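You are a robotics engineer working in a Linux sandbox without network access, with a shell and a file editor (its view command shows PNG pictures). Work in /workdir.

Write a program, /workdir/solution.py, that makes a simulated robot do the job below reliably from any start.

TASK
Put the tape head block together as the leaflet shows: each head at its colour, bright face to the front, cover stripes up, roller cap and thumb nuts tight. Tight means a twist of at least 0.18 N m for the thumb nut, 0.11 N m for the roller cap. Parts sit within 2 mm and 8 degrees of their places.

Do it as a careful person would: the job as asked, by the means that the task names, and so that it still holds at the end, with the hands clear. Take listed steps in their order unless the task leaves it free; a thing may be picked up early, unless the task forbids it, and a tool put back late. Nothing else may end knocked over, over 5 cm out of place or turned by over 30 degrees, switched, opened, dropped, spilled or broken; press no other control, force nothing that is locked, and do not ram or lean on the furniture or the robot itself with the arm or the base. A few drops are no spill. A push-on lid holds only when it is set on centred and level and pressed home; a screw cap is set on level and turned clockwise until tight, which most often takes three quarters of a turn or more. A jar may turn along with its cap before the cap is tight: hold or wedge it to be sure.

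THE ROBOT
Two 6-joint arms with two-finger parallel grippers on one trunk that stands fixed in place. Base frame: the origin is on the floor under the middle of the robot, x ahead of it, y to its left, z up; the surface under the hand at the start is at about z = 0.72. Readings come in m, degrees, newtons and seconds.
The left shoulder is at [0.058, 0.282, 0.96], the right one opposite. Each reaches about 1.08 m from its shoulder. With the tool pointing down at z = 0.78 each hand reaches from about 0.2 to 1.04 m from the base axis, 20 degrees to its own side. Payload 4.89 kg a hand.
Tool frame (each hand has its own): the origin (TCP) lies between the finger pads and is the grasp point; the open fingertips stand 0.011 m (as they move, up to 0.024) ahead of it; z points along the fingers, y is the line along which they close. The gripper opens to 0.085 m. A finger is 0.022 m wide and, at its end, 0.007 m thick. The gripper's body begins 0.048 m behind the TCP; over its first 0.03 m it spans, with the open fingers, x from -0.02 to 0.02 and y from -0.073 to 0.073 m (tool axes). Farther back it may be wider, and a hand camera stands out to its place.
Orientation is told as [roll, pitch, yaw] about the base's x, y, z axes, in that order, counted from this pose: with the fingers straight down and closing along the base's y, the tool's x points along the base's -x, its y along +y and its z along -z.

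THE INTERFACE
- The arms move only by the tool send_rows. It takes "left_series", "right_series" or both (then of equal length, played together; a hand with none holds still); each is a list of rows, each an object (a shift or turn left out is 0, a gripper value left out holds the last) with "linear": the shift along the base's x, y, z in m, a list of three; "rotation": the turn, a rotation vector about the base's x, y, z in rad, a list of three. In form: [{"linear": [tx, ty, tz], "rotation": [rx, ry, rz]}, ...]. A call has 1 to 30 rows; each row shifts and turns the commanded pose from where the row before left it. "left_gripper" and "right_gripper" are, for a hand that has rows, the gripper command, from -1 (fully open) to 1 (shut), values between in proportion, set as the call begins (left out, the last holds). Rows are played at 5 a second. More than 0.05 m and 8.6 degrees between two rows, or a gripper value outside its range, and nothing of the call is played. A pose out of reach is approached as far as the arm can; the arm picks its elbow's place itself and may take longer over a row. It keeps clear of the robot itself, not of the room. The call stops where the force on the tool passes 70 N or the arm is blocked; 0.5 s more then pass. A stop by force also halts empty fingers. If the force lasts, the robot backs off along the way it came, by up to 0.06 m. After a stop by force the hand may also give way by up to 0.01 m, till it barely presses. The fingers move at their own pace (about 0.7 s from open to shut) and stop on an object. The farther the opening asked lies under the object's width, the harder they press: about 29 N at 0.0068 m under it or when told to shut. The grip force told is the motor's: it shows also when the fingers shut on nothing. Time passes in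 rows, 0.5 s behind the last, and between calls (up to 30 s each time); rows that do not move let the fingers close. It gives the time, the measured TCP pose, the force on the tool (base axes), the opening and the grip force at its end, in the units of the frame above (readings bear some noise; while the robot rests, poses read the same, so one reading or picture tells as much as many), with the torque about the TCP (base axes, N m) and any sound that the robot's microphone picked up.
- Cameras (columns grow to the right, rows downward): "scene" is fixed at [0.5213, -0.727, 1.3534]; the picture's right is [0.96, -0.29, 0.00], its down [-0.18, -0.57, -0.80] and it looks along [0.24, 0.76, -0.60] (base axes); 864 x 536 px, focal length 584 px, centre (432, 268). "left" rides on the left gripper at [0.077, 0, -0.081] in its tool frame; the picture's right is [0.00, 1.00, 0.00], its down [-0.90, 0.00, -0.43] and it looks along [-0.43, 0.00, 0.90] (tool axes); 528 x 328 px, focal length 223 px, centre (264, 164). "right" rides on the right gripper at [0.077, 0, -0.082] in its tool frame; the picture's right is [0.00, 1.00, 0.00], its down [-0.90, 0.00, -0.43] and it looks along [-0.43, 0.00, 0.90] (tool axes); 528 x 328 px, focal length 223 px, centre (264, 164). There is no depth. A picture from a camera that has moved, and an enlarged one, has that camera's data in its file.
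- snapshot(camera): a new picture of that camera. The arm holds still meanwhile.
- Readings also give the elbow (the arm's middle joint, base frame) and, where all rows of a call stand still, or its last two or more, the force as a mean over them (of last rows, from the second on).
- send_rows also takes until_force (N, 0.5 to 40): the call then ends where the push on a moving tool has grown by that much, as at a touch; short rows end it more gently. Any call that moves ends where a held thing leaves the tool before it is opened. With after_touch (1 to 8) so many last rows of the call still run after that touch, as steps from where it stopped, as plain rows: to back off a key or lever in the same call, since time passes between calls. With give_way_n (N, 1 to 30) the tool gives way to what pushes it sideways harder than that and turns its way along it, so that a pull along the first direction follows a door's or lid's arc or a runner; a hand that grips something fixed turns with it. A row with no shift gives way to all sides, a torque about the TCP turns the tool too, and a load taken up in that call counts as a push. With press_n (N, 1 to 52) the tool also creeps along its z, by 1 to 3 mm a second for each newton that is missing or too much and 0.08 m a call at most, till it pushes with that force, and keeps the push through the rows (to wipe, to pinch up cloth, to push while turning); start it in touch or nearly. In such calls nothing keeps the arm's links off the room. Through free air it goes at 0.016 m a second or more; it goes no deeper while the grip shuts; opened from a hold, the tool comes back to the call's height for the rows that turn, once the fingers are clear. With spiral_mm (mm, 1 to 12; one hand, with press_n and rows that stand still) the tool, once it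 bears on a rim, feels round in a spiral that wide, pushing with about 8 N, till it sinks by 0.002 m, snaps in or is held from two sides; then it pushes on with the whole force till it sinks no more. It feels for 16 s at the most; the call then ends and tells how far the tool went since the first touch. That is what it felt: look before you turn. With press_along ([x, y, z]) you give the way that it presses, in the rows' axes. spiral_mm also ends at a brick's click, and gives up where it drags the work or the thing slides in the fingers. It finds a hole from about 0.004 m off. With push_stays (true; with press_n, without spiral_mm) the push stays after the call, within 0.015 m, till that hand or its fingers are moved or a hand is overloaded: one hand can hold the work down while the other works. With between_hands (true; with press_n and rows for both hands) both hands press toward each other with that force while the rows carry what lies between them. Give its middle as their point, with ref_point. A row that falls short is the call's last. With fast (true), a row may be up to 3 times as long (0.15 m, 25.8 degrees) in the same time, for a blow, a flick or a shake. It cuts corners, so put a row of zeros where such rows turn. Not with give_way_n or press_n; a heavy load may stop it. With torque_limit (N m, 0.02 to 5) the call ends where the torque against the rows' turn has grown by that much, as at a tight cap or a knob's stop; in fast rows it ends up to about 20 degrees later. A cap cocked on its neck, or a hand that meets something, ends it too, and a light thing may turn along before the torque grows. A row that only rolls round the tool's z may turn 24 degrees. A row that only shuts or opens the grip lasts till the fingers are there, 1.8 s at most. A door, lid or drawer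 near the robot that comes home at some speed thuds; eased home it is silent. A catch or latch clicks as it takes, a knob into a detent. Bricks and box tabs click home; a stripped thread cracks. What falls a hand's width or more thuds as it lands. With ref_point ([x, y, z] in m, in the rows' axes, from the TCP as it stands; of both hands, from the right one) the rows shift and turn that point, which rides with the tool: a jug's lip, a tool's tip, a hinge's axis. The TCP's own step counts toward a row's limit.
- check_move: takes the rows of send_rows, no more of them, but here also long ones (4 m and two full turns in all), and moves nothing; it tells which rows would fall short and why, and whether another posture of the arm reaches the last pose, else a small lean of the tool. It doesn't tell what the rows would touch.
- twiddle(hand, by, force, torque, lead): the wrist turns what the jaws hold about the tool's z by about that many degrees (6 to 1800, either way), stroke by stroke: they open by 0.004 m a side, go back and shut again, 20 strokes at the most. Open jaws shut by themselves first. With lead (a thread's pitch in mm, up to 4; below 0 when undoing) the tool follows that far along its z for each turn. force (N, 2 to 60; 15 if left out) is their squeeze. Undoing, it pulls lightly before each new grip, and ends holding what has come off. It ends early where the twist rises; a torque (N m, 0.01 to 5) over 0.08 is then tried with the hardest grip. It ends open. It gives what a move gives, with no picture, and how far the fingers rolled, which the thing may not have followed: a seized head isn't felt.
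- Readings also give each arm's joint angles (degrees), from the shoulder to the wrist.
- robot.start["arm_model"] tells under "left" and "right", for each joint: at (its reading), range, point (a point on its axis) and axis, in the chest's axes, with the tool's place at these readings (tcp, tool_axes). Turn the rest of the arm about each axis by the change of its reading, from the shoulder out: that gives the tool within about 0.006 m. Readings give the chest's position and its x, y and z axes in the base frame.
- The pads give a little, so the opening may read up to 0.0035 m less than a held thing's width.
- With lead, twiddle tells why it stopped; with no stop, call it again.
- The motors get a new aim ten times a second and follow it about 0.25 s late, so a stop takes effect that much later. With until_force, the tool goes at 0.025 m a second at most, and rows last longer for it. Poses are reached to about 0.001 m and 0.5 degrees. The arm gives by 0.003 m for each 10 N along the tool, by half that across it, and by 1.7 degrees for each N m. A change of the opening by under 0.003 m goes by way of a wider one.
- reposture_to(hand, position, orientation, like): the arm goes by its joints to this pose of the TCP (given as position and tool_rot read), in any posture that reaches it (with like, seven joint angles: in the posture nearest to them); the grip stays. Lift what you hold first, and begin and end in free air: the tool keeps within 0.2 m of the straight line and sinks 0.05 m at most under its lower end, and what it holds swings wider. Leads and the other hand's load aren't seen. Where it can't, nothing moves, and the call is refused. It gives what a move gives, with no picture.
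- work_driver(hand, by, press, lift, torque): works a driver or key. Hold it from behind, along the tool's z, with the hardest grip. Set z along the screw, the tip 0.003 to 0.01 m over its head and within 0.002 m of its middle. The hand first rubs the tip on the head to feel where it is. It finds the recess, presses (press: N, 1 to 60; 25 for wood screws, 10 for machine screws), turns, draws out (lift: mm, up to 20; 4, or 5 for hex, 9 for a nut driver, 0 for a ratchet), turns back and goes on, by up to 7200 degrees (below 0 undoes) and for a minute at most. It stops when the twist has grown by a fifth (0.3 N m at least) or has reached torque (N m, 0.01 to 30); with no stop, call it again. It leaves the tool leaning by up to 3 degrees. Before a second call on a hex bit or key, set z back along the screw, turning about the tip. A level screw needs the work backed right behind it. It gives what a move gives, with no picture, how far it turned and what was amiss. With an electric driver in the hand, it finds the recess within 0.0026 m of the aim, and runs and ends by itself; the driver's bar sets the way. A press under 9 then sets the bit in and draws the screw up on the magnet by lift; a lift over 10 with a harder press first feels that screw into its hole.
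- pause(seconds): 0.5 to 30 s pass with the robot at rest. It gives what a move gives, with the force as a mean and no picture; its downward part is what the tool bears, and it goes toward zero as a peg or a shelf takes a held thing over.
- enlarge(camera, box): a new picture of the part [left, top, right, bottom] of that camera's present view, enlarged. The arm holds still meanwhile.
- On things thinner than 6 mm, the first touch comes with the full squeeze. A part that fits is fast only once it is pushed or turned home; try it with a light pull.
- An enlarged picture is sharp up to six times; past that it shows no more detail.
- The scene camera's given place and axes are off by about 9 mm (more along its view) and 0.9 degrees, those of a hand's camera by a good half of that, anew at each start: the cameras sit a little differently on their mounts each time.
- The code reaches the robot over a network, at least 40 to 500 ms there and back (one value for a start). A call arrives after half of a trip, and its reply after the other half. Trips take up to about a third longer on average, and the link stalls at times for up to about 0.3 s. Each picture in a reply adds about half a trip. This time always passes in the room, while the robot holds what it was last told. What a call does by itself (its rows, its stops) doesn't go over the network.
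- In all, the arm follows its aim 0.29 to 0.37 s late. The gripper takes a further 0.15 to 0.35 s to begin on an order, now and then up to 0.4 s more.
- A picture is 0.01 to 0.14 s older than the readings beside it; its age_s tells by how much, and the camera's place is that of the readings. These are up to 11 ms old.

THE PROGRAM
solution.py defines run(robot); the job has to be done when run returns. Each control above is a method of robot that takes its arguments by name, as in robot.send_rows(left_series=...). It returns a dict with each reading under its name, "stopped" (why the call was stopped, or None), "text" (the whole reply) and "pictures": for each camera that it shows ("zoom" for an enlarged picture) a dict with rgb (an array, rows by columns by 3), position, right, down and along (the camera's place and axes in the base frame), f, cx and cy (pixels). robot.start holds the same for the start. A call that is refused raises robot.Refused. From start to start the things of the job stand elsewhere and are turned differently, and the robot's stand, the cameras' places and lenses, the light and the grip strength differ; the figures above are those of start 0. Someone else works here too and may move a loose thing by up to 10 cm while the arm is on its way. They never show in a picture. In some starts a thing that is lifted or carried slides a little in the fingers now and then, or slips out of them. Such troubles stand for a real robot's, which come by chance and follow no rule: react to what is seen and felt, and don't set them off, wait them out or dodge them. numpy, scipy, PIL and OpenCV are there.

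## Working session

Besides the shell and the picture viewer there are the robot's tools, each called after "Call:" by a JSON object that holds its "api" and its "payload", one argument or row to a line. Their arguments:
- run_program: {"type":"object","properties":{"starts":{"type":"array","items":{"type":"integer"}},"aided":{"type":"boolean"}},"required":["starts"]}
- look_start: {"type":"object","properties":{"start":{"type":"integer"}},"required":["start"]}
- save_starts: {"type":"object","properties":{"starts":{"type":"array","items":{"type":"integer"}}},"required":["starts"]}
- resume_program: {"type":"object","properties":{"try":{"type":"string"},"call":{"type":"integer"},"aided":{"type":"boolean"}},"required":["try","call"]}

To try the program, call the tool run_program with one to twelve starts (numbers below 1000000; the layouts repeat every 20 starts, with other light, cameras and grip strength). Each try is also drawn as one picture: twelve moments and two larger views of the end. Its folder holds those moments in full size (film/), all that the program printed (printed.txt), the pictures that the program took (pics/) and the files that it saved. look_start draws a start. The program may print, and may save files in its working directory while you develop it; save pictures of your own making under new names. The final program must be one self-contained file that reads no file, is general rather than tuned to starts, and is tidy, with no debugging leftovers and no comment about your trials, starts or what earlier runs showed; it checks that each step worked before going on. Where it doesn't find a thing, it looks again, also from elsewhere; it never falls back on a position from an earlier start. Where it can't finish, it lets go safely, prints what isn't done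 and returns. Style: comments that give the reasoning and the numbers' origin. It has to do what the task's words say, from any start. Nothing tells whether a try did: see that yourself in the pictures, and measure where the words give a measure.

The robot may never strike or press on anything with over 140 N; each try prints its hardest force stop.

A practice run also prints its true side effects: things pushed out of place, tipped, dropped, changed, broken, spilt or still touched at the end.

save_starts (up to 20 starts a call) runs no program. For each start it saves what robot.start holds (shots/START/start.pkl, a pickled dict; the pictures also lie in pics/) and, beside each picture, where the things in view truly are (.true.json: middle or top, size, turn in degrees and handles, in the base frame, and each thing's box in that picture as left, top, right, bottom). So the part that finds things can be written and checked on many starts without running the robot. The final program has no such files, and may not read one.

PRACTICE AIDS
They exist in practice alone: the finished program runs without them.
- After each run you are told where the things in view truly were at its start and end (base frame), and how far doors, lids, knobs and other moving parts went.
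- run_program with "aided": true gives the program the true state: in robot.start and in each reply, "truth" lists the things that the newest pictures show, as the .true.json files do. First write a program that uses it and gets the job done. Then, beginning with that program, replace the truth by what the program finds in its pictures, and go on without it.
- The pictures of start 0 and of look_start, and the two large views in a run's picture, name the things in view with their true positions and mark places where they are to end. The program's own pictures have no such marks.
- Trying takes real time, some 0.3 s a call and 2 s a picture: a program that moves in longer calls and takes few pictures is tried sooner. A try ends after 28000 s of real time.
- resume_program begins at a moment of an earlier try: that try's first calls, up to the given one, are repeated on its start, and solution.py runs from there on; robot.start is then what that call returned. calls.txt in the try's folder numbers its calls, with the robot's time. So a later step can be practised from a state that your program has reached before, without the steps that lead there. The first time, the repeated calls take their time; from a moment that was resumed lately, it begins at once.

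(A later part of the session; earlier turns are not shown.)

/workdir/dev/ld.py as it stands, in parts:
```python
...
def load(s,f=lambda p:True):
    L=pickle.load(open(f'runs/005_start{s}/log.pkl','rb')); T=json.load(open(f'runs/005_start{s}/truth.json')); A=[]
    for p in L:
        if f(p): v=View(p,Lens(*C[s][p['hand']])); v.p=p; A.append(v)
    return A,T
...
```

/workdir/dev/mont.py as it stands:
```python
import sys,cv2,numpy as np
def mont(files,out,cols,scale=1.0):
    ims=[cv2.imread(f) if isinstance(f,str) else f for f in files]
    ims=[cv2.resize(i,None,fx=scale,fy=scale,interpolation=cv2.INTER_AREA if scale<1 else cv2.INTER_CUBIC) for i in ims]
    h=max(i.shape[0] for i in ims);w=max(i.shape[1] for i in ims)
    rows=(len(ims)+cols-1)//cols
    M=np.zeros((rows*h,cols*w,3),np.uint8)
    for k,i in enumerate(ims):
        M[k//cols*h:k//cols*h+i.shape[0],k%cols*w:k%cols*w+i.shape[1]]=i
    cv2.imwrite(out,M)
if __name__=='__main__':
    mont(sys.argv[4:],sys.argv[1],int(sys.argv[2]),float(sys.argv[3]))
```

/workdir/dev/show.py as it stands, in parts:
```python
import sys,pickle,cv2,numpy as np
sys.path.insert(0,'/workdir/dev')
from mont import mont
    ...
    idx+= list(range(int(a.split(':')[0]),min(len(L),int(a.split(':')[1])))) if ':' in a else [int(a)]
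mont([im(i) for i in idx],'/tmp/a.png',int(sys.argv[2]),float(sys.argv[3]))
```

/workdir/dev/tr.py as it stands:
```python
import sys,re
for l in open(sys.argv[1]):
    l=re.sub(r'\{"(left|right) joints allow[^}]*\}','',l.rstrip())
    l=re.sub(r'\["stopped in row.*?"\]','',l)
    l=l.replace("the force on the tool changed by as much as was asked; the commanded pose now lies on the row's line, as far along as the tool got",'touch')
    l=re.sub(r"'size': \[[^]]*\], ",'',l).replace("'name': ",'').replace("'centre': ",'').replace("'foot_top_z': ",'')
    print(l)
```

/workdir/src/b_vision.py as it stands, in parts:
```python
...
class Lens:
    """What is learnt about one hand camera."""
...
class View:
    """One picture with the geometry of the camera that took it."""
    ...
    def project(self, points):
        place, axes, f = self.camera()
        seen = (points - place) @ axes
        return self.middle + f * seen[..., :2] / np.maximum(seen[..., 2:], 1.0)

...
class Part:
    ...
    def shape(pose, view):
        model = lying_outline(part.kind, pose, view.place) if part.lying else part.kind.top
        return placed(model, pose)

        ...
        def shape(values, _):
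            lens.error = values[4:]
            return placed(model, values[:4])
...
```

Call:
{"api": "run_program", "payload": {
  "starts": [1,2,3,4,8,9,10,12,13,14],
  "aided": true
}}

```text
start 1: the program ran to its end; ended at 416 s after 263 calls; force stops 0; side effects: hb guide0 on the floor; picture: runs/007_start1/film.png
truly, at the start (base frame, m): head plate middle [0.715, 0.004, 0.758], turned -92.0 degrees; erase head middle [0.714, 0.21, 0.743], turned -4.0 degrees; record head middle [0.716, 0.349, 0.743], turned -64.0 degrees; playback head middle [0.722, 0.298, 0.743], turned -95.0 degrees; guide roller middle [0.653, 0.374, 0.741], turned -95.0 degrees; spacer pillar middle [0.58, -0.119, 0.736], turned -72.0 degrees; guide roller middle [0.648, 0.309, 0.741], turned -95.0 degrees; spacer pillar middle [0.79, -0.301, 0.736], turned 140.0 degrees; pinch roller middle [0.639, 0.223, 0.739], turned 31.0 degrees; head cover middle [0.723, -0.333, 0.744], turned -90.0 degrees; thumb nut middle [0.593, -0.309, 0.737], turned -26.0 degrees; thumb nut middle [0.609, -0.363, 0.737], turned -90.0 degrees; roller cap middle [0.662, -0.383, 0.737], turned 28.0 degrees; head parts board middle [0.667, -0.333, 0.731], turned -90.0 degrees; head parts board middle [0.682, 0.301, 0.725], turned -95.0 degrees; yellow jack plug middle [0.808, 0.339, 0.727], turned 180.0 degrees
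truly, at the end (base frame, m): head plate middle [0.715, 0.004, 0.758], turned -92.0 degrees; erase head middle [0.772, 0.051, 0.761], turned -38.0 degrees; record head middle [0.634, 0.26, 0.743], turned -40.0 degrees; playback head middle [0.695, 0.233, 0.743], turned -79.0 degrees; guide roller middle [-0.751, 0.903, 0.011], turned -42.0 degrees; spacer pillar middle [0.834, 0.011, 0.728], turned 6.0 degrees; guide roller middle [0.607, -0.117, 0.731], turned -20.0 degrees; spacer pillar middle [0.738, 0.079, 0.764], turned -146.0 degrees; pinch roller middle [0.639, 0.223, 0.739], turned 31.0 degrees; head cover middle [0.703, 0.018, 0.765], turned -95.0 degrees; thumb nut middle [0.652, -0.135, 0.755], turned 178.0 degrees; roller cap middle [0.646, -0.245, 0.737], turned -18.0 degrees; head parts board middle [0.667, -0.333, 0.731], turned -90.0 degrees; head parts board middle [0.682, 0.301, 0.725], turned -95.0 degrees; yellow jack plug middle [0.808, 0.339, 0.727], turned 180.0 degrees; yellow session lead middle [0.825, 0.475, 0.723]

start 2: the program ran to its end; ended at 412 s after 275 calls; force stops 0; side effects: none; picture: runs/007_start2/film.png
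truly, at the start (base frame, m): head plate middle [0.689, 0.131, 0.758], turned -90.0 degrees; erase head middle [0.804, 0.395, 0.743], turned 100.0 degrees; record head middle [0.82, 0.523, 0.743], turned -91.0 degrees; playback head middle [0.82, 0.453, 0.743], turned -91.0 degrees; guide roller middle [0.745, 0.524, 0.741], turned -91.0 degrees; spacer pillar middle [0.78, -0.313, 0.736], turned -116.0 degrees; guide roller middle [0.745, 0.459, 0.741], turned -91.0 degrees; spacer pillar middle [0.916, -0.056, 0.736], turned -55.0 degrees; pinch roller middle [0.744, 0.386, 0.739], turned -91.0 degrees; head cover middle [0.828, -0.165, 0.744], turned -92.0 degrees; thumb nut middle [0.696, -0.128, 0.737], turned -128.0 degrees; thumb nut middle [0.697, -0.208, 0.737], turned 74.0 degrees; roller cap middle [0.764, -0.233, 0.737], turned -92.0 degrees; head parts board middle [0.772, -0.163, 0.731], turned -92.0 degrees
truly, at the end (base frame, m): head plate middle [0.689, 0.131, 0.758], turned -90.0 degrees; erase head middle [0.578, 0.181, 0.733], turned 99.0 degrees; record head middle [0.736, 0.216, 0.761], turned -64.0 degrees; playback head middle [0.709, 0.115, 0.766], turned -138.0 degrees; guide roller middle [0.732, 0.003, 0.759], turned -93.0 degrees; spacer pillar middle [0.631, -0.277, 0.728], turned 163.0 degrees; guide roller middle [0.653, 0.046, 0.759], turned -158.0 degrees; spacer pillar middle [0.916, -0.056, 0.736], turned -55.0 degrees; pinch roller middle [0.648, 0.145, 0.757], turned -9.0 degrees; head cover middle [0.609, -0.106, 0.722], turned 116.0 degrees; thumb nut middle [0.656, -0.222, 0.727], turned -63.0 degrees; thumb nut middle [0.586, -0.139, 0.727], turned 115.0 degrees; roller cap middle [0.583, -0.19, 0.727], turned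 167.0 degrees; head parts board middle [0.779, 0.454, 0.725], turned -91.0 degrees

start 3: the program ran to its end; ended at 480 s after 280 calls; force stops 0; side effects: none; picture: runs/007_start3/film.png
truly, at the start (base frame, m): head plate middle [0.754, 0.109, 0.758], turned 15.0 degrees; erase head middle [0.828, 0.27, 0.743], turned -90.0 degrees; record head middle [0.828, 0.41, 0.743], turned -90.0 degrees; playback head middle [0.828, 0.34, 0.743], turned -90.0 degrees; guide roller middle [0.753, 0.41, 0.741], turned -90.0 degrees; spacer pillar middle [0.875, -0.07, 0.736], turned -84.0 degrees; guide roller middle [0.753, 0.345, 0.741], turned -90.0 degrees; spacer pillar middle [0.897, -0.356, 0.736], turned 135.0 degrees; pinch roller middle [0.753, 0.272, 0.739], turned -90.0 degrees; head cover middle [0.844, -0.26, 0.744], turned -90.0 degrees; thumb nut middle [0.741, -0.22, 0.737], turned -139.0 degrees; thumb nut middle [0.73, -0.29, 0.737], turned -90.0 degrees; roller cap middle [0.792, -0.32, 0.737], turned 65.0 degrees; head parts board middle [0.788, 0.34, 0.725], turned -90.0 degrees; head parts board middle [0.788, -0.26, 0.731], turned -90.0 degrees; yellow jack plug middle [0.908, 0.389, 0.727], turned 180.0 degrees
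truly, at the end (base frame, m): head plate middle [0.754, 0.109, 0.758], turned 15.0 degrees; erase head middle [0.743, 0.117, 0.767], turned -124.0 degrees; record head middle [0.705, 0.201, 0.731], turned -47.0 degrees; playback head middle [0.8, 0.117, 0.763], turned -17.0 degrees; guide roller middle [0.57, 0.267, 0.731], turned 8.0 degrees; spacer pillar middle [0.584, -0.118, 0.728], turned 50.0 degrees; guide roller middle [0.594, 0.263, 0.73], turned 139.0 degrees; spacer pillar middle [0.63, 0.123, 0.756], turned -111.0 degrees; pinch roller middle [0.643, 0.086, 0.757], turned -151.0 degrees; head cover middle [0.681, -0.188, 0.73], turned 59.0 degrees; thumb nut middle [0.696, 0.136, 0.759], turned -174.0 degrees; thumb nut middle [0.582, -0.316, 0.727], turned -99.0 degrees; roller cap middle [0.687, 0.085, 0.755], turned 11.0 degrees; head parts board middle [0.788, 0.34, 0.725], turned -90.0 degrees; head parts board middle [0.788, -0.26, 0.731], turned -90.0 degrees

start 4: the program ran to its end; ended at 379 s after 250 calls; force stops 0; side effects: hb nut0 on the floor; picture: runs/007_start4/film.png
truly, at the start (base frame, m): head plate middle [0.769, 0.084, 0.758], turned 140.0 degrees; erase head middle [0.866, 0.339, 0.743], turned -89.0 degrees; record head middle [0.864, 0.479, 0.743], turned -89.0 degrees; playback head middle [0.865, 0.409, 0.743], turned -89.0 degrees; guide roller middle [0.799, 0.465, 0.741], turned -123.0 degrees; spacer pillar middle [0.945, -0.196, 0.736], turned -133.0 degrees; guide roller middle [0.79, 0.413, 0.741], turned -89.0 degrees; spacer pillar middle [0.724, -0.316, 0.736], turned 65.0 degrees; pinch roller middle [0.791, 0.34, 0.739], turned -89.0 degrees; head cover middle [0.894,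 -0.21, 0.744], turned -90.0 degrees; thumb nut middle [0.786, -0.184, 0.737], turned -47.0 degrees; thumb nut middle [0.78, -0.24, 0.737], turned -90.0 degrees; roller cap middle [0.833, -0.28, 0.737], turned -90.0 degrees; head parts board middle [0.838, -0.21, 0.731], turned -90.0 degrees; head parts board middle [0.825, 0.409, 0.725], turned -89.0 degrees
truly, at the end (base frame, m): head plate middle [0.769, 0.084, 0.758], turned 140.0 degrees; erase head middle [0.851, 0.236, 0.732], turned 163.0 degrees; record head middle [0.673, 0.161, 0.761], turned -80.0 degrees; playback head middle [0.598, 0.169, 0.732], turned -31.0 degrees; guide roller middle [0.598, 0.321, 0.731], turned -48.0 degrees; spacer pillar middle [0.945, -0.196, 0.736], turned -133.0 degrees; guide roller middle [0.812, 0.097, 0.759], turned -163.0 degrees; spacer pillar middle [0.759, 0.073, 0.76], turned 136.0 degrees; pinch roller middle [0.539, 0.124, 0.736], turned 83.0 degrees; head cover middle [0.645, -0.178, 0.735], turned 113.0 degrees; thumb nut middle [-0.507, -1.321, 0.013], turned 36.0 degrees; thumb nut middle [0.63, -0.192, 0.727], turned -91.0 degrees; head parts board middle [0.825, 0.409, 0.725], turned -89.0 degrees

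start 8: the program ran to its end; ended at 383 s after 260 calls; force stops 0; side effects: hb guide0 on the floor; picture: runs/007_start8/film.png
truly, at the start (base frame, m): head plate middle [0.758, -0.04, 0.758], turned -139.0 degrees; erase head middle [0.926, 0.172, 0.743], turned -163.0 degrees; record head middle [0.897, 0.324, 0.743], turned -136.0 degrees; playback head middle [0.92, 0.258, 0.743], turned -85.0 degrees; guide roller middle [0.84, 0.322, 0.741], turned -85.0 degrees; spacer pillar middle [0.99, -0.038, 0.736], turned -143.0 degrees; guide roller middle [0.845, 0.257, 0.741], turned -85.0 degrees; spacer pillar middle [0.81, -0.473, 0.736], turned -60.0 degrees; pinch roller middle [0.851, 0.185, 0.739], turned -85.0 degrees; head cover middle [0.929, -0.357, 0.744], turned -94.0 degrees; thumb nut middle [0.819, -0.308, 0.737], turned -94.0 degrees; thumb nut middle [0.813, -0.378, 0.737], turned -94.0 degrees; roller cap middle [0.861, -0.412, 0.737], turned -99.0 degrees; head parts board middle [0.88, 0.255, 0.725], turned -85.0 degrees; head parts board middle [0.873, -0.353, 0.731], turned -94.0 degrees
truly, at the end (base frame, m): head plate middle [0.758, -0.04, 0.758], turned -139.0 degrees; erase head middle [0.809, -0.068, 0.76], turned 14.0 degrees; record head middle [0.668, 0.1, 0.731], turned -98.0 degrees; playback head middle [0.607, 0.323, 0.731], turned -25.0 degrees; guide roller middle [0.431, 0.207, 0.011], turned -134.0 degrees; spacer pillar middle [0.99, -0.038, 0.736], turned -143.0 degrees; guide roller middle [0.692, 0.207, 0.731], turned -148.0 degrees; spacer pillar middle [0.734, -0.026, 0.764], turned 4.0 degrees; pinch roller middle [0.626, 0.15, 0.729], turned 176.0 degrees; head cover middle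 [0.712, -0.221, 0.722], turned -155.0 degrees; thumb nut middle [0.698, -0.17, 0.76], turned 166.0 degrees; thumb nut middle [0.649, -0.3, 0.727], turned -22.0 degrees; roller cap middle [0.833, 0.029, 0.755], turned -84.0 degrees

start 9: the program ran to its end; ended at 526 s after 285 calls; force stops 0; side effects: none; picture: runs/007_start9/film.png
truly, at the start (base frame, m): head plate middle [0.777, 0.087, 0.758], turned -156.0 degrees; erase head middle [0.798, 0.312, 0.743], turned -103.0 degrees; record head middle [0.83, 0.449, 0.743], turned -103.0 degrees; playback head middle [0.814, 0.381, 0.743], turned -103.0 degrees; guide roller middle [0.757, 0.466, 0.741], turned -103.0 degrees; spacer pillar middle [0.671, -0.111, 0.736], turned 32.0 degrees; guide roller middle [0.746, 0.417, 0.741], turned 65.0 degrees; spacer pillar middle [0.803, -0.378, 0.736], turned 95.0 degrees; pinch roller middle [0.712, 0.351, 0.739], turned 134.0 degrees; head cover middle [0.844, -0.21, 0.744], turned -90.0 degrees; thumb nut middle [0.73, -0.17, 0.737], turned -90.0 degrees; thumb nut middle [0.73, -0.24, 0.737], turned -90.0 degrees; roller cap middle [0.775, -0.279, 0.737], turned 77.0 degrees; head parts board middle [0.775, 0.39, 0.725], turned -103.0 degrees; yellow jack plug middle [0.908, 0.439, 0.727], turned 180.0 degrees; yellow jack plug middle [0.943, 0.439, 0.727], turned 180.0 degrees
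truly, at the end (base frame, m): head plate middle [0.777, 0.087, 0.758], turned -156.0 degrees; erase head middle [0.739, 0.086, 0.759], turned 112.0 degrees; record head middle [0.575, 0.215, 0.733], turned -79.0 degrees; playback head middle [0.649, 0.168, 0.733], turned -101.0 degrees; guide roller middle [0.716, 0.268, 0.73], turned 102.0 degrees; spacer pillar middle [0.77, 0.068, 0.762], turned 65.0 degrees; guide roller middle [0.544, 0.22, 0.731], turned -163.0 degrees; spacer pillar middle [0.713, 0.067, 0.764], turned 30.0 degrees; pinch roller middle [0.737, 0.055, 0.763], turned 125.0 degrees; head cover middle [0.592, -0.263, 0.722], turned -74.0 degrees; thumb nut middle [0.674, 0.046, 0.755], turned -16.0 degrees; thumb nut middle [0.677, 0.088, 0.755], turned -160.0 degrees; roller cap middle [0.742, 0.084, 0.777], turned -4.0 degrees; head parts board middle [0.775, 0.39, 0.725], turned -103.0 degrees; head parts board middle [0.788, -0.21, 0.731], turned -90.0 degrees

start 10: the program ran to its end; ended at 406 s after 259 calls; force stops 0; side effects: none; picture: runs/007_start10/film.png
truly, at the start (base frame, m): head plate middle [0.752, 0.078, 0.758], turned -20.0 degrees; erase head middle [0.809, 0.288, 0.743], turned -97.0 degrees; record head middle [0.827, 0.427, 0.743], turned -97.0 degrees; playback head middle [0.818, 0.358, 0.743], turned -97.0 degrees; guide roller middle [0.747, 0.417, 0.741], turned -70.0 degrees; spacer pillar middle [0.944, -0.032, 0.736], turned 73.0 degrees; guide roller middle [0.744, 0.372, 0.741], turned -97.0 degrees; spacer pillar middle [0.639, -0.195, 0.736], turned -164.0 degrees; pinch roller middle [0.733, 0.283, 0.739], turned -128.0 degrees; head cover middle [0.835, -0.256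, 0.744], turned -101.0 degrees; thumb nut middle [0.731, -0.194, 0.737], turned -101.0 degrees; thumb nut middle [0.717, -0.263, 0.737], turned -101.0 degrees; roller cap middle [0.761, -0.312, 0.737], turned -101.0 degrees; head parts board middle [0.78, -0.245, 0.731], turned -101.0 degrees; head parts board middle [0.778, 0.363, 0.725], turned -97.0 degrees
truly, at the end (base frame, m): head plate middle [0.752, 0.078, 0.758], turned -20.0 degrees; erase head middle [0.728, 0.204, 0.732], turned 134.0 degrees; record head middle [0.626, 0.234, 0.731], turned 156.0 degrees; playback head middle [0.582, 0.318, 0.732], turned 121.0 degrees; guide roller middle [0.621, 0.147, 0.759], turned 36.0 degrees; spacer pillar middle [0.944, -0.032, 0.736], turned 73.0 degrees; guide roller middle [0.769, 0.058, 0.759], turned -148.0 degrees; spacer pillar middle [0.622, -0.047, 0.728], turned -97.0 degrees; pinch roller middle [0.775, 0.09, 0.763], turned 176.0 degrees; head cover middle [0.68, -0.185, 0.73], turned 75.0 degrees; thumb nut middle [0.637, 0.125, 0.755], turned -114.0 degrees; thumb nut middle [0.647, -0.214, 0.729], turned -27.0 degrees; roller cap middle [0.574, -0.257, 0.727], turned -5.0 degrees; head parts board middle [0.778, 0.363, 0.725], turned -97.0 degrees; head parts board middle [0.78, -0.245, 0.731], turned -101.0 degrees

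start 12: the program ran to its end; ended at 524 s after 288 calls; force stops 0; side effects: none; picture: runs/007_start12/film.png
truly, at the start (base frame, m): head plate middle [0.732, 0.067, 0.758], turned -166.0 degrees; erase head middle [0.834, 0.262, 0.743], turned -88.0 degrees; record head middle [0.83, 0.402, 0.743], turned -88.0 degrees; playback head middle [0.832, 0.332, 0.743], turned -88.0 degrees; guide roller middle [0.755, 0.4, 0.741], turned -88.0 degrees; spacer pillar middle [0.933, -0.255, 0.736], turned 111.0 degrees; guide roller middle [0.756, 0.335, 0.741], turned -88.0 degrees; spacer pillar middle [0.652, -0.34, 0.736], turned 171.0 degrees; pinch roller middle [0.758, 0.262, 0.739], turned -88.0 degrees; head cover middle [0.827, -0.266, 0.744], turned -90.0 degrees; thumb nut middle [0.713, -0.226, 0.737], turned -90.0 degrees; thumb nut middle [0.713, -0.296, 0.737], turned -90.0 degrees; roller cap middle [0.767, -0.336, 0.737], turned -90.0 degrees; head parts board middle [0.771, -0.266, 0.731], turned -90.0 degrees; head parts board middle [0.792, 0.331, 0.725], turned -88.0 degrees; yellow jack plug middle [0.908, 0.389, 0.727], turned 180.0 degrees
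truly, at the end (base frame, m): head plate middle [0.732, 0.067, 0.758], turned -166.0 degrees; erase head middle [0.642, 0.005, 0.761], turned 33.0 degrees; record head middle [0.687, 0.235, 0.731], turned 44.0 degrees; playback head middle [0.798, 0.134, 0.76], turned -70.0 degrees; guide roller middle [0.58, 0.147, 0.731], turned -156.0 degrees; spacer pillar middle [0.618, -0.308, 0.728], turned 48.0 degrees; guide roller middle [0.648, 0.134, 0.731], turned -95.0 degrees; spacer pillar middle [0.954, 0.005, 0.728], turned 34.0 degrees; pinch roller middle [0.673, 0.141, 0.729], turned 6.0 degrees; head cover middle [0.651, 0.051, 0.767], turned 31.0 degrees; thumb nut middle [0.681, 0.209, 0.734], turned -99.0 degrees; thumb nut middle [0.594, 0.127, 0.727], turned -147.0 degrees; roller cap middle [0.679, 0.01, 0.758], turned -16.0 degrees; head parts board middle [0.792, 0.331, 0.725], turned -88.0 degrees; head parts board middle [0.771, -0.266, 0.731], turned -90.0 degrees

start 13: the program crashed; ended at 313 s after 196 calls; force stops 1, the hardest at 375 N; side effects: pressed on project bench with the arm or base; picture: runs/007_start13/film.png
truly, at the start (base frame, m): head plate middle [0.723, 0.048, 0.758], turned -63.0 degrees; erase head middle [0.814, 0.289, 0.743], turned -133.0 degrees; record head middle [0.832, 0.416, 0.743], turned -90.0 degrees; playback head middle [0.83, 0.359, 0.743], turned 83.0 degrees; guide roller middle [0.757, 0.416, 0.741], turned -90.0 degrees; spacer pillar middle [0.682, -0.164, 0.736], turned 42.0 degrees; guide roller middle [0.757, 0.351, 0.741], turned -90.0 degrees; spacer pillar middle [0.786, -0.396, 0.736], turned -144.0 degrees; pinch roller middle [0.756, 0.278, 0.739], turned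 -90.0 degrees; head cover middle [0.844, -0.26, 0.744], turned -90.0 degrees; thumb nut middle [0.73, -0.22, 0.737], turned -90.0 degrees; thumb nut middle [0.73, -0.276, 0.737], turned 99.0 degrees; roller cap middle [0.783, -0.33, 0.737], turned -90.0 degrees; head parts board middle [0.788, -0.26, 0.731], turned -90.0 degrees; head parts board middle [0.792, 0.346, 0.725], turned -90.0 degrees; teal band t-shirt middle [1.074, -0.36, 0.755], its own corners (two of the hem, then the upper outer ends) [[0.993, -0.356, 0.722], [1.069, -0.338, 0.721], [1.09, -0.459, 0.721], [1.013, -0.287, 0.723]], the middle of its top edge [1.165, -0.413, 0.722], 17% lying open
truly, at the end (base frame, m): head plate middle [0.736, 0.054, 0.758], turned -50.0 degrees; erase head middle [0.754, 0.169, 0.732], turned 115.0 degrees; record head middle [0.817, 0.154, 0.731], turned -66.0 degrees; playback head middle [0.666, 0.223, 0.731], turned 57.0 degrees; guide roller middle [0.668, 0.106, 0.759], turned 4.0 degrees; spacer pillar middle [0.602, -0.295, 0.728], turned -149.0 degrees; guide roller middle [0.649, 0.205, 0.731], turned -109.0 degrees; spacer pillar middle [0.786, -0.396, 0.736], turned -144.0 degrees; pinch roller middle [0.548, 0.134, 0.729], turned -160.0 degrees; head cover middle [0.944, -0.281, 0.741], turned -91.0 degrees; thumb nut middle [0.858, -0.225, 0.737], turned -29.0 degrees; roller cap middle [0.809, 0.018, 0.758], turned -126.0 degrees; teal band t-shirt middle [1.085, -0.363, 0.755], its own corners (two of the hem, then the upper outer ends) [[1.011, -0.372, 0.722], [1.078, -0.339, 0.721], [1.092, -0.46, 0.721], [1.026, -0.296, 0.723]], the middle of its top edge [1.167, -0.417, 0.722], 16% lying open; head parts board middle [0.923, -0.272, 0.731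], turned -91.0 degrees; head parts board middle [0.792, 0.346, 0.725], turned -90.0 degrees
Traceback (most recent call last):
  File "solution.py", line 618, in run
    try: exp(robot, H)
         ~~~^^^^^^^^^^
  File "solution.py", line 697, in exp
    try: do(h, k, t, i)
         ~~^^^^^^^^^^^^
  File "solution.py", line 677, in do
    h.look_from(np.r_[Q[:2], 740], 1, LOOKOUT)
    ~~~~~~~~~~~^^^^^^^^^^^^^^^^^^^^^^^^^^^^^^^
  File "solution.py", line 575, in look_from
    self.travel(pose)
    ~~~~~~~~~~~^^^^^^
  File "solution.py", line 551, in travel
    self.move(start, *detour, end, goal, opening=opening)
    ~~~~~~~~~^^^^^^^^^^^^^^^^^^^^^^^^^^^^^^^^^^^^^^^^^^^^
  File "solution.py", line 541, in move
    stopped = self.send(goals, 2, opening)
  File "solution.py", line 532, in send
    self.call("send_rows", **{self.side + "_series": rows[first:first + 30]}, **options)
    ~~~~~~~~~^^^^^^^^^^^^^^^^^^^^^^^^^^^^^^^^^^^^^^^^^^^^^^^^^^^^^^^^^^^^^^^^^^^^^^^^^^^
  File "solution.py", line 480, in call
    self.read(getattr(self.robot, control)(**arguments))
              ~~~~~~~~~~~~~~~~~~~~~~~~~~~~^^^^^^^^^^^^^
  File "solution.py", line 594, in g
    try: r = f(**k)
             ~^^^^^
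Refused: row 3 steps farther than a row can; nothing moved

start 14: the program ran to its end; ended at 450 s after 260 calls; force stops 0; side effects: none; picture: runs/007_start14/film.png
truly, at the start (base frame, m): head plate middle [0.743, 0.104, 0.758], turned -160.0 degrees; erase head middle [0.878, 0.32, 0.743], turned -90.0 degrees; record head middle [0.86, 0.443, 0.743], turned -49.0 degrees; playback head middle [0.878, 0.39, 0.743], turned -90.0 degrees; guide roller middle [0.803, 0.46, 0.741], turned -90.0 degrees; spacer pillar middle [0.948, 0.023, 0.736], turned -3.0 degrees; guide roller middle [0.784, 0.412, 0.741], turned 49.0 degrees; spacer pillar middle [0.696, -0.219, 0.736], turned -66.0 degrees; pinch roller middle [0.803, 0.322, 0.739], turned -90.0 degrees; head cover middle [0.884, -0.201, 0.744], turned -80.0 degrees; thumb nut middle [0.765, -0.181, 0.737], turned -80.0 degrees; thumb nut middle [0.777, -0.25, 0.737], turned -80.0 degrees; roller cap middle [0.818, -0.293, 0.737], turned 144.0 degrees; head parts board middle [0.838, 0.39, 0.725], turned -90.0 degrees; head parts board middle [0.829, -0.21, 0.731], turned -80.0 degrees
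truly, at the end (base frame, m): head plate middle [0.743, 0.104, 0.758], turned -160.0 degrees; erase head middle [0.712, 0.218, 0.731], turned -73.0 degrees; record head middle [0.666, 0.029, 0.761], turned -109.0 degrees; playback head middle [0.794, -0.054, 0.731], turned -144.0 degrees; guide roller middle [0.732, 0.48, 0.731], turned -101.0 degrees; spacer pillar middle [0.948, 0.023, 0.736], turned -3.0 degrees; guide roller middle [0.567, 0.213, 0.731], turned -27.0 degrees; spacer pillar middle [0.703, 0.066, 0.76], turned 76.0 degrees; pinch roller middle [0.817, 0.179, 0.764], turned 179.0 degrees; head cover middle [0.805, 0.059, 0.753], turned -12.0 degrees; thumb nut middle [0.759, 0.126, 0.755], turned 37.0 degrees; thumb nut middle [0.704, -0.072, 0.727], turned 86.0 degrees; roller cap middle [0.711, 0.098, 0.759], turned 163.0 degrees; head parts board middle [0.838, 0.39, 0.725], turned -90.0 degrees
```

```bash
cd /workdir; python dev/tr.py runs/007_start13/trace.txt | grep -E "^#(18[6-9]|19[0-9]) |SLIP|SETB" | cut -c1-700; grep -hE "SLIP|SETBACK|MOVED" runs/007_*/trace.txt -H | cut -c1-250
```

```text
#186  R 3r [ 0.8  0.1 -0.8]  -> [ 681.9 -164.3  795.5] [-0.1, -0.2, 0.0] F [0.07, 0.09, -0.07] M [0.01, 0.0, -0.02] w 28.2/0 t 292.4    
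#187  R 1r [  0.    0.  -37.5] {'until_force': 6} -> [ 681.6 -163.6  758. ] [-0.1, -0.2, 0.0] F [-0.1, 0.3, 0.3] M [-0.03, 0.01, 0.0] w 28.2/0 t 294.7    
#188  R 1r [0 0 0] {'right_gripper': 1.0} -> [ 681.6 -163.6  758. ] [-0.1, -0.2, 0.0] F [0.08, -0.19, 0.33] M [0.0, 0.02, -0.03] w 15.2/37 t 296.1    
#189 PIC 78 right [176.0, 161.0, 352.0, 270.0]
#190  R 21r [  7.5 -85.2  91.2]  -> [ 688.6 -248.6  847.9] [116.7, -0.1, 0.0] F [0.44, -0.15, -0.36] M [0.05, 0.05, -0.03] w 15.2/36 t 301.3    
#191 PIC 79 right [176.0, 161.0, 352.0, 270.0]
#192  R 3r [ 0.  0. -8.]  -> [ 688.  -249.6  840.2] [116.6, -0.1, 0.0] F [0.02, 0.02, -0.34] M [-0.06, 0.04, 0.01] w 15.2/37 t 303.0    
#193 PIC 80 right [176.0, 161.0, 352.0, 270.0]
#194  R 11r [0. 0. 8.]  -> [ 688.4 -247.5  850. ] [116.4, 65.1, -0.4] F [-0.02, 0.06, 0.42] M [0.0, -0.01, 0.0] w 15.2/37 t 306.2    
#195  R 1r [0 0 0] {'right_gripper': -1.0} -> [ 760.4 -265.9  802.9] [35.4, 56.0, -77.0] F [5.08, -2.86, -9.68] M [2.67, -2.39, -21.4] w 43.8/0 t 308.6  STOP stopped in row 1 (right hand): the force on the tool passed its limit at 375 N (the readings are from after the stop); the commanded pose is now the measured one ['the right forearm leant on something, up to 460 N', 'heard: thud', 'hardest press of base, trunk or arm so far: 334 N', 'stops so far: 1, the hardest at 375 N', 'stopped in row 1 (right hand): the force on the tool passed its limit at 375 N (the readings are from after the stop); the commanded pose is now the measured one'] 
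#196 send_rows right {} REFUSED row 3 steps farther than a row can; nothing moved
runs/007_start12/trace.txt:MOVED {'name': 'guide roller', 'centre': [0.756, 0.335, 0.741], 'size': [0.021, 0.021, 0.022], 'yaw': -88.0, 'tilt': 0, 'foot_top_z': [0.73, 0.752]}
runs/007_start12/trace.txt:MOVED {'name': 'guide roller', 'centre': [0.841, 0.407, 0.741], 'size': [0.021, 0.021, 0.022], 'yaw': -85.0, 'tilt': 0, 'foot_top_z': [0.73, 0.752]}
runs/007_start2/trace.txt:SLIP the left arm: stopped in row 15 (left hand): the held thing left the tool; the commanded pose is now the measured one
runs/007_start2/trace.txt:MOVED {'name': 'playback head', 'centre': [0.794, 0.52, 0.743], 'size': [0.024, 0.022, 0.027], 'yaw': -99.0, 'tilt': 0, 'foot_top_z': [0.73, 0.757]}
runs/007_start8/trace.txt:SLIP the left arm: stopped in row 15 (left hand): the held thing left the tool; the commanded pose is now the measured one
runs/007_start9/trace.txt:MOVED {'name': 'record head', 'centre': [0.759, 0.385, 0.743], 'size': [0.024, 0.022, 0.027], 'yaw': -111.0, 'tilt': 0, 'foot_top_z': [0.73, 0.757]}
```

```bash
cd /workdir && python - <<'E'
import re,glob,numpy as np
for f in sorted(glob.glob('runs/007_*/trace.txt')):
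    cur=None;out=[]
    for l in open(f):
        m=re.match(r'INHAND (\w+) ([a-z ]+) \[(.*)\] yaw (\S+) tilt (\S+)',l)
        if m:
            v=np.r_[np.array(m[3].split(),float),float(m[4]),float(m[5])]
            if m[1]=='gripped': cur=v; 
            else:
                d=v-cur; d[3]=(d[3]+180)%360-180
                if np.abs(d[:3]).max()>1.3 or abs(d[3])>2 or abs(d[4])>1.5: print(f,m[1],m[2],np.round(d,1))
E
grep -h CAL runs/007_*/trace.txt | awk '{print}' | cut -c1-120
```

```text
runs/007_start1/trace.txt carried pinch roller [  77.8   -2.3   71.4 -108.8    0. ]
runs/007_start1/trace.txt held pinch roller [  77.9   -2.1   63.2 -108.8    0. ]
runs/007_start1/trace.txt carried thumb nut [-0.4  1.   0.   5.3  0. ]
runs/007_start1/trace.txt held thumb nut [-0.5  1.1 -0.3  5.3  0. ]
runs/007_start10/trace.txt carried playback head [ 0.3 -0.1  2.3  0.2  2. ]
runs/007_start10/trace.txt held playback head [-0.1  0.5  2.5  0.2  2. ]
runs/007_start3/trace.txt carried playback head [-1.1  0.2 19.6 -0.4 20. ]
runs/007_start3/trace.txt held playback head [-1.2 -0.4 19.2 -0.5 20. ]
runs/007_start4/trace.txt carried guide roller [ -0.6   0.4   0.3 -11.6   0. ]
runs/007_start4/trace.txt held guide roller [ -0.1   0.4  -0.1 -11.6   0. ]
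runs/007_start4/trace.txt carried spacer pillar [ 0.8 -0.2  0.3  7.7  1. ]
runs/007_start4/trace.txt held spacer pillar [-0.3  0.1  0.4  7.7  1. ]
runs/007_start8/trace.txt carried thumb nut [ -0.1   0.2  -2.8 -10.   -1. ]
runs/007_start8/trace.txt held thumb nut [ -0.4   0.2  -2.6 -10.   -1. ]
CAL [715.16   3.07 748.   268.54] 0.9377777777777778 [-0.13  3.75  1.54  0.34 -0.32  0.45  0.14]
CAL [715.45   2.81 748.   268.36] 0.9688888888888889 [ 2.68 -2.52 -0.45  0.83  0.52 -0.2   0.01]
CAL [751.86  78.14 748.   340.33] 0.9788888888888889 [-4.43 -0.1  12.34 -0.    0.51  0.2  -0.04]
CAL [751.62  78.18 748.   340.3 ] 0.9922222222222222 [-0.31  2.26 -2.72  0.14 -0.31 -0.22  0.06]
CAL [732.28  66.07 748.   193.57] 0.9866666666666667 [ 0.93 -1.63 -1.99  0.14  0.08 -0.32  0.02]
CAL [732.25  66.53 748.   193.5 ] 0.9844444444444445 [-0.43 -3.67 -3.51  0.33 -0.67  0.67 -0.25]
CAL [716.76  49.38 748.   297.65] 0.6455555555555555 [-3.09 -2.62 12.41  0.1   0.63 -0.18  0.08]
CAL [722.96  46.95 748.   296.98] 0.9888888888888889 [-2.14 -2.64 -0.37 -0.78  0.58  0.35 -0.32]
CAL [742.89 104.44 748.   200.12] 0.9633333333333334 [-1.43  4.21  7.96 -0.51  0.2   0.06 -0.07]
CAL [742.82 104.46 748.   200.09] 0.9655555555555555 [  0.73   1.34 -11.6   -0.29   0.31  -0.13   0.18]
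CAL [689.84 131.65 748.   270.11] 0.9777777777777777 [-1.57 -1.35  6.84  0.34 -0.04  0.4  -0.  ]
CAL [690.06 131.56 748.   270.07] 0.93 [-2.14  6.72 -7.86  0.19 -0.06  0.16 -0.21]
CAL [754.11 108.66 748.    14.75] 0.9711111111111111 [-0.27 -5.1   3.48 -0.39  0.42 -0.31 -0.13]
CAL [754.22 108.25 748.    14.82] 0.97 [-0.42 -3.86  2.24  0.47  0.08 -0.41 -0.02]
CAL [768.94  84.47 748.   140.14] 0.9955555555555555 [ 2.09  2.8  -8.31  0.3   0.34  0.48  0.25]
CAL [768.57  84.29 748.   140.  ] 1.0 [ 4.15 -1.44 -8.01  0.74 -0.3  -0.33 -0.1 ]
CAL [757.76 -40.52 748.   220.51] 0.9577777777777777 [-0.48  1.68 -3.1  -0.09  0.15 -0.43  0.03]
CAL [757.93 -40.53 748.   220.55] 0.9711111111111111 [-3.54  0.25  0.3   0.06 -0.4  -0.11 -0.19]
CAL [776.98  86.56 748.   204.12] 0.9744444444444444 [-0.79 -0.72  6.68 -0.26  0.35  0.57  0.15]
CAL [776.74  86.65 748.   204.24] 0.9566666666666667 [-4.49  2.21 -9.45  0.08 -0.55  0.03 -0.19]
```

```bash
cd /workdir && for s in 2 8; do python dev/tr.py runs/007_start$s/trace.txt | grep -B8 -A5 SLIP | grep -v PIC | cut -c1-330; done; python dev/tr.py runs/007_start1/trace.txt | grep -A16 "===== pinch" | grep -v PIC | cut -c1-250;  python dev/tr.py runs/007_start3/trace.txt | grep -A18 "===== playb" | grep -v PIC | cut -c1-250; for s in 12 2 9; do python dev/tr.py runs/007_start$s/trace.txt | grep -B3 MOVED | grep -v PIC | cut -c1-200; done
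```

```text
#57  L 3r [-2.4  1.3  0. ]  -> [818.4 522.7 801.2] [-0.9, 0.2, -0.2] F [-0.12, -0.37, 0.08] M [0.0, 0.02, -0.02] w 36.3/0 t 96.6    
#58  L 3r [1.6 0.3 0. ]  -> [820.2 523.2 800.1] [-1.4, -0.1, 0.5] F [-0.18, -0.02, 0.04] M [-0.03, -0.02, -0.01] w 36.3/0 t 97.9    
#59  L 1r [  0.    0.  -37.8] {'until_force': 6} -> [820.1 522.8 761.3] [-1.4, -0.1, 0.5] F [0.3, 0.4, -0.2] M [-0.01, -0.01, -0.02] w 36.3/0 t 100.1    
#60  L 1r [0 0 0] {'left_gripper': 1.0} -> [820.  522.8 761.3] [-1.4, -0.1, 0.5] F [-0.27, -0.16, -0.2] M [-0.02, 0.02, -0.01] w 23.8/24 t 101.6    
INHAND gripped record head [ 0.04  0.04 18.3 ] yaw -89.6 tilt 0
#62  L 15r [-174.  -368.9   86.6]  -> [646.2 155.2 852.2] [18.0, 0.1, -0.2] F [-0.3, -0.74, -0.1] M [-0.02, -0.02, 0.01] w 0.0/17 t 105.8  STOP stopped in row 15 (left hand): the held thing left the tool; the commanded pose is now the measured one ['stopped in row 15 (left hand): the held thing left the tool; the commanded pose 
SLIP the left arm: stopped in row 15 (left hand): the held thing left the tool; the commanded pose is now the measured one
#63  L 1r [0 0 0] {'left_gripper': -1.0} -> [646.2 155.2 852.3] [18.0, 0.1, -0.2] F [-0.27, 0.1, 0.09] M [0.03, 0.01, 0.0] w 84.5/0 t 107.7    
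#64  L 8r [  0.    0.  177.8]  -> [ 643.4  155.5 1032. ] [0.0, 0.0, -0.2] F [-0.15, 0.13, 0.46] M [0.02, 0.01, -0.01] w 84.5/0 t 110.0    
LANDED 0.0 [{'record head', [0.736, 0.216, 0.761], 'yaw': -64.0, 'tilt': 180, [0.748, 0.775]}] [646.2 155.2 852.2]
#112  L 3r [1.8 1.1 0. ]  -> [845.7 258.4 798.1] [-0.2, 0.0, 0.0] F [0.13, -0.16, 0.03] M [0.04, -0.03, 0.0] w 33.8/0 t 170.4    
#113  L 3r [-0.7 -1.4 -0.1]  -> [845.8 256.2 798. ] [0.3, 0.0, 0.0] F [0.05, -0.31, -0.03] M [-0.03, 0.02, -0.01] w 33.8/0 t 171.7    
#114  L 3r [-0.8  0.8  0. ]  -> [845.1 257.5 798.3] [0.3, 0.0, 0.0] F [-0.13, -0.03, -0.36] M [-0.01, -0.02, 0.03] w 33.8/0 t 173.0    
#115  L 1r [  0.    0.  -38.3] {'until_force': 6} -> [844.  257.4 758.3] [0.3, 0.0, 0.0] F [-0.9, 0.2, 0.0] M [-0.01, -0.01, 0.03] w 33.8/0 t 175.2    
#116  L 1r [0 0 0] {'left_gripper': 1.0} -> [844.1 257.4 758.3] [-0.2, 0.0, 0.0] F [0.08, -0.13, 0.15] M [0.01, 0.03, -0.01] w 21.0/37 t 176.7    
INHAND gripped guide roller [-0.9 -0.4 17.3] yaw -84.8 tilt 0
#118  L 15r [-235.1 -102.1   91.4]  -> [609.9 155.9 848.2] [-70.2, 0.1, 0.1] F [-0.73, -0.38, 0.02] M [0.0, 0.0, 0.03] w 0.0/30 t 180.3  STOP stopped in row 15 (left hand): the held thing left the tool; the commanded pose is now the measured one ['heard: thud', 'stopped in row 15 (left hand): the held thing left the tool; the co
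SLIP the left arm: stopped in row 15 (left hand): the held thing left the tool; the commanded pose is now the measured one
#119  L 1r [0 0 0] {'left_gripper': -1.0} -> [610.  155.8 848.1] [-70.2, 0.1, 0.1] F [-0.14, 0.04, 0.19] M [0.02, 0.02, 0.02] w 85.2/0 t 182.0    
#120  L 13r [  0.    0.  181.8]  -> [ 611.7  156.1 1030.7] [-0.1, 0.0, 0.0] F [0.1, -0.1, 0.11] M [0.02, -0.02, -0.02] w 85.2/0 t 185.3    
LANDED 0.0 [{'guide roller', [0.692, 0.207, 0.731], 'yaw': -148.0, 'tilt': 90, [0.716, 0.745]}] [609.9 155.9 848.2]
===== pinch roller {'pinch roller', [0.639, 0.223, 0.739], 'yaw': 31.0, 'tilt': 0, [0.73, 0.748]}
#123  L 13r [ -54.   277.3 -237. ] {'left_gripper': -0.035} -> [638.  224.7 793.2] [-0.1, 0.1, -0.1] F [-0.27, 0.06, 0.01] M [-0.02, -0.02, -0.02] w 44.7/0 t 198.7    
#125  L 3r [ 1.  -1.7  0. ]  -> [640.  223.  792.5] [-0.1, 0.1, -0.1] F [0.1, 0.14, 0.17] M [-0.01, 0.01, 0.04] w 44.7/0 t 200.3    
#126  L 3r [-1.   0.   0.7]  -> [639.1 222.3 793.4] [-0.1, -0.3, 0.2] F [-0.36, -0.24, 0.19] M [-0.01, 0.0, -0.01] w 44.7/0 t 201.8    
#127  L 1r [  0.    0.  -36.8] {'until_force': 6} -> [638.9 221.9 778.7] [-0.1, -0.3, 0.3] F [-0.6, 0.4, 0.2] M [0.03, 0.06, 0.02] w 44.7/1 t 203.5  STOP stopped in row 1 (left hand): touch  
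#128  L 1r [0 0 0] {'left_gripper': 1.0} -> [639.  221.9 778.6] [-0.1, -0.3, 0.3] F [-0.34, -0.24, 0.16] M [-0.02, -0.01, 0.03] w 0.0/18 t 205.5    
INHAND gripped pinch roller [ 0.21  0.89 39.6 ] yaw 31.1 tilt 0
#130  L 19r [-27.   74.8  71.3]  -> [612.2 296.7 849.7] [108.7, 0.2, -0.2] F [-0.09, 0.07, -0.17] M [0.0, 0.03, 0.01] w 0.0/18 t 210.3    
INHAND carried pinch roller [ 78.01  -1.37 110.98] yaw -77.7 tilt 0
#132  L 3r [ 0.  0. -8.]  -> [612.4 296.8 841.5] [108.7, 0.2, -0.2] F [-0.03, 0.12, -0.17] M [0.01, 0.0, -0.03] w 0.0/18 t 212.0    
INHAND held pinch roller [ 78.07  -1.18 102.78] yaw -77.7 tilt 0
#134  L 3r [0. 0. 8.]  -> [612.4 296.9 849.5] [108.7, 0.2, -0.2] F [-0.08, -0.03, -0.01] M [-0.01, -0.03, 0.01] w 0.0/17 t 213.5    
#135  L 1r [0 0 0] {'left_gripper': -1.0} -> [612.4 296.9 849.5] [108.7, 0.2, -0.2] F [-0.08, 0.15, 0.25] M [0.01, -0.01, -0.01] w 85.2/0 t 215.5    
===== playback head {'playback head', [0.828, 0.34, 0.743], 'yaw': -90.0, 'tilt': 0, [0.73, 0.757]}
#73  L 10r [123.  139.  -58.8] {'left_gripper': 0.153} -> [827.8 339.5 799.6] [-0.1, -0.1, 0.2] F [0.31, 0.29, -0.26] M [-0.03, 0.01, -0.01] w 36.4/0 t 137.2    
#75  L 1r [  0.    0.  -37.8] {'until_force': 6} -> [827.8 339.8 761.1] [-0.1, -0.1, 0.2] F [-0.1, -0.1, 1.0] M [-0.03, 0.0, -0.03] w 36.4/0 t 140.2    
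#76  L 1r [0 0 0] {'left_gripper': 1.0} -> [827.9 339.8 761.3] [-0.1, -0.1, 0.2] F [0.05, -0.03, 0.02] M [0.02, 0.03, -0.02] w 24.2/34 t 142.0    
INHAND gripped playback head [-0.07  0.14 18.3 ] yaw -89.9 tilt 0
#78  L 14r [ -31.9 -234.1   86.6]  -> [796.  108.8 849.9] [67.3, 0.1, 0.2] F [0.2, -0.46, -0.26] M [0.01, 0.0, 0.0] w 24.2/34 t 146.1    
INHAND carried playback head [-1.17  0.33 37.9 ] yaw -90.3 tilt 20
#80  L 3r [ 0.  0. -8.]  -> [795.4 108.  841.5] [67.4, 0.1, 0.2] F [-0.05, 0.26, -0.72] M [-0.02, -0.03, 0.0] w 24.2/34 t 148.0    
INHAND held playback head [-1.22 -0.3  37.5 ] yaw -90.4 tilt 20
#82  L 9r [0. 0. 8.]  -> [796.4 107.9 849.8] [67.2, 49.8, 0.0] F [-0.47, -0.39, -0.08] M [-0.02, -0.01, 0.02] w 24.2/34 t 151.3    
#83  L 1r [0 0 0] {'left_gripper': -1.0} -> [796.3 107.7 849.6] [67.2, 50.0, 0.0] F [-0.04, 0.22, -0.09] M [0.01, 0.02, 0.01] w 85.1/0 t 153.3    
#84  L 15r [  0.   0. 180.]  -> [ 795.6  107.3 1029.6] [0.1, -0.2, 0.1] F [0.05, 0.25, -0.12] M [0.0, 0.01, -0.01] w 85.1/0 t 157.2    
LANDED 50.0 [{'playback head', [0.8, 0.117, 0.763], 'yaw': -17.0, 'tilt': 77, [0.748, 0.778]}] [796.1  105.94 748.  ]
===== guide roller {'guide roller', [0.755, 0.4, 0.741], 'yaw': -88.0, 'tilt': 0, [0.73, 0.752]}
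#94  L 11r [-43. 266. -63.] {'left_gripper': 0.224} -> [755.9 398.3 796.9] [-0.1, -0.2, 0.0] F [0.42, -0.03, 0.05] M [0.05, 0.02, -0.05] w 33.2/0 t 183.3    
MOVED {'guide roller', [0.756, 0.335, 0.741], 'yaw': -88.0, 'tilt': 0, [0.73, 0.752]}
--
===== guide roller {'guide roller', [0.756, 0.335, 0.741], 'yaw': -88.0, 'tilt': 0, [0.73, 0.752]}
#117  L 8r [-85. -72. -63.] {'left_gripper': 0.224} -> [757.5 334.3 797.4] [-0.1, -0.1, 0.0] F [0.27, -0.06, -0.26] M [-0.02, 0.01, 0.0] w 33.8/0 t 220.4    
MOVED {'guide roller', [0.841, 0.407, 0.741], 'yaw': -85.0, 'tilt': 0, [0.73, 0.752]}
===== playback head {'playback head', [0.82, 0.453, 0.743], 'yaw': -91.0, 'tilt': 0, [0.73, 0.757]}
#73  L 11r [ 84.  237.  -58.8] {'left_gripper': 0.153} -> [819.9 454.5 801.8] [-1.0, 0.0, 0.1] F [0.26, 0.12, -0.52] M [0.04, -0.06, -0.02] w 36.5/0 t 121.6    
MOVED {'playback head', [0.794, 0.52, 0.743], 'yaw': -99.0, 'tilt': 0, [0.73, 0.757]}
===== record head {'record head', [0.83, 0.449, 0.743], 'yaw': -103.0, 'tilt': 0, [0.73, 0.757]}
#53  L 14r [ 90.  374.  -58.8] {'left_gripper': 0.153} -> [828.9 447.8 798.1] [-13.1, -0.1, 0.0] F [0.4, 0.02, 0.17] M [0.0, -0.02, 0.0] w 35.8/0 t 115.0    
MOVED {'record head', [0.759, 0.385, 0.743], 'yaw': -111.0, 'tilt': 0, [0.73, 0.757]}
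```

View /workdir/runs/007_start13/film.png

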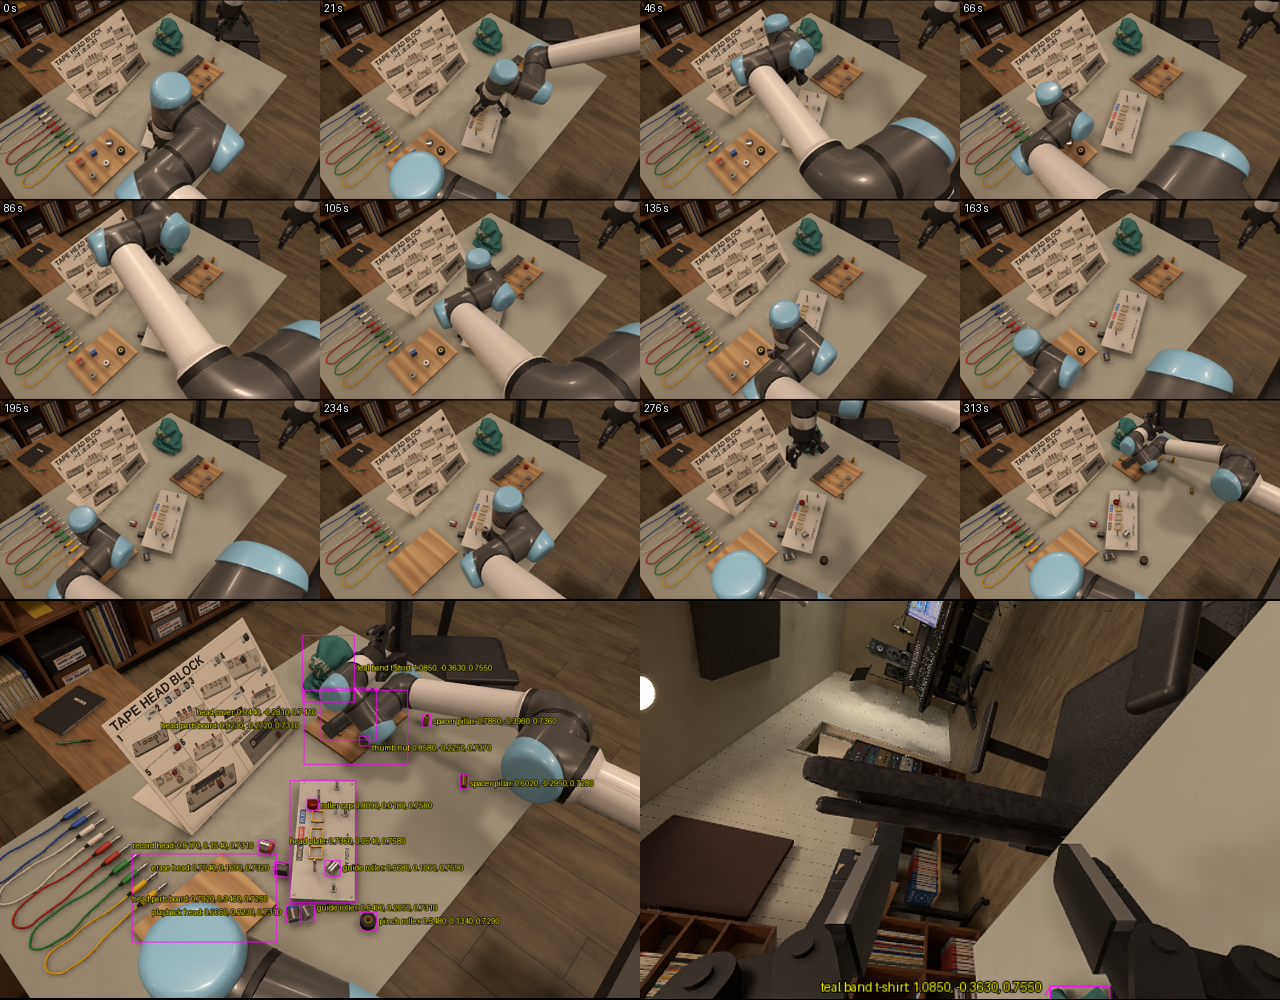

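```bash
cd /workdir && cat > dev/ld7.py <<'E'
import sys,time,json,pickle,glob; sys.path.insert(0,'/workdir/dev')
from vis import *
from mont import mont
np.set_printoptions(suppress=True,precision=2,linewidth=170)
def dec(p): return cv2.imdecode(np.frombuffer(p['png'],np.uint8),1)
def mkview(p,lenses):
    q=dict(p); q['rgb']=dec(p)[:,:,::-1]; v=View(q,Lens(*[np.array(a) for a in lenses[p['hand']]])); v.p=p; return v
def cases(pattern='runs/007_*'):
    for d in sorted(glob.glob(pattern)):
        P,C=pickle.load(open(d+'/pics.pkl','rb'))
        for i,p in enumerate(P):
            if p.get('tag',[0])[0]=='tile':
                g=[q for q in P[i:i+4] if q.get('tag',[0])[0] in ('tile','side','near')]
                if len(g)>=3 and g[2]['tag'][2] and not (d.endswith('13') and p['hand']=='right'): yield d.split('start')[1],i,g,C
def draw(v,pts,z=2,im=None,col=(0,255,0),r=1):
    if im is None: im=cv2.resize(dec(v.p),None,fx=z,fy=z,interpolation=cv2.INTER_CUBIC)
    for u in v.project(pts): cv2.circle(im,tuple(np.rint((u+.5)*z-.5).astype(int).tolist()),r,col,-1)
    return im
def crop(im,u,h):
    u=np.rint(u).astype(int); im=cv2.copyMakeBorder(im,h,h,h,h,0); u=np.clip(u,0,np.array(im.shape[1::-1])-2*h); return im[u[1]:u[1]+2*h,u[0]:u[0]+2*h].copy()
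E
cat src/a_models.py src/b_vision.py src/c_hand.py > dev/vis.py
python - <<'E'
import sys; sys.path.insert(0,'/workdir/dev')
from ld7 import *
ims={}
for s,i,g,C in cases():
    p=g[1]; t=p['tag'][2]
    if not t or t['name']=='head cover': continue
    v=mkview(p,C); u=v.project(1000*np.array(t['centre']))
    im=crop(dec(p),u,75); cv2.putText(im,f"{s}/{i} t{t['tilt']:.0f} z{t['centre'][2]*1000:.0f}",(2,12),0,0.4,(0,255,0),1)
    ims.setdefault(t['name'],[]).append(im)
A=sum(ims.values(),[]); print(len(A)); mont(A,'/tmp/a.png',11,1.0)
E
```

```text
94
```

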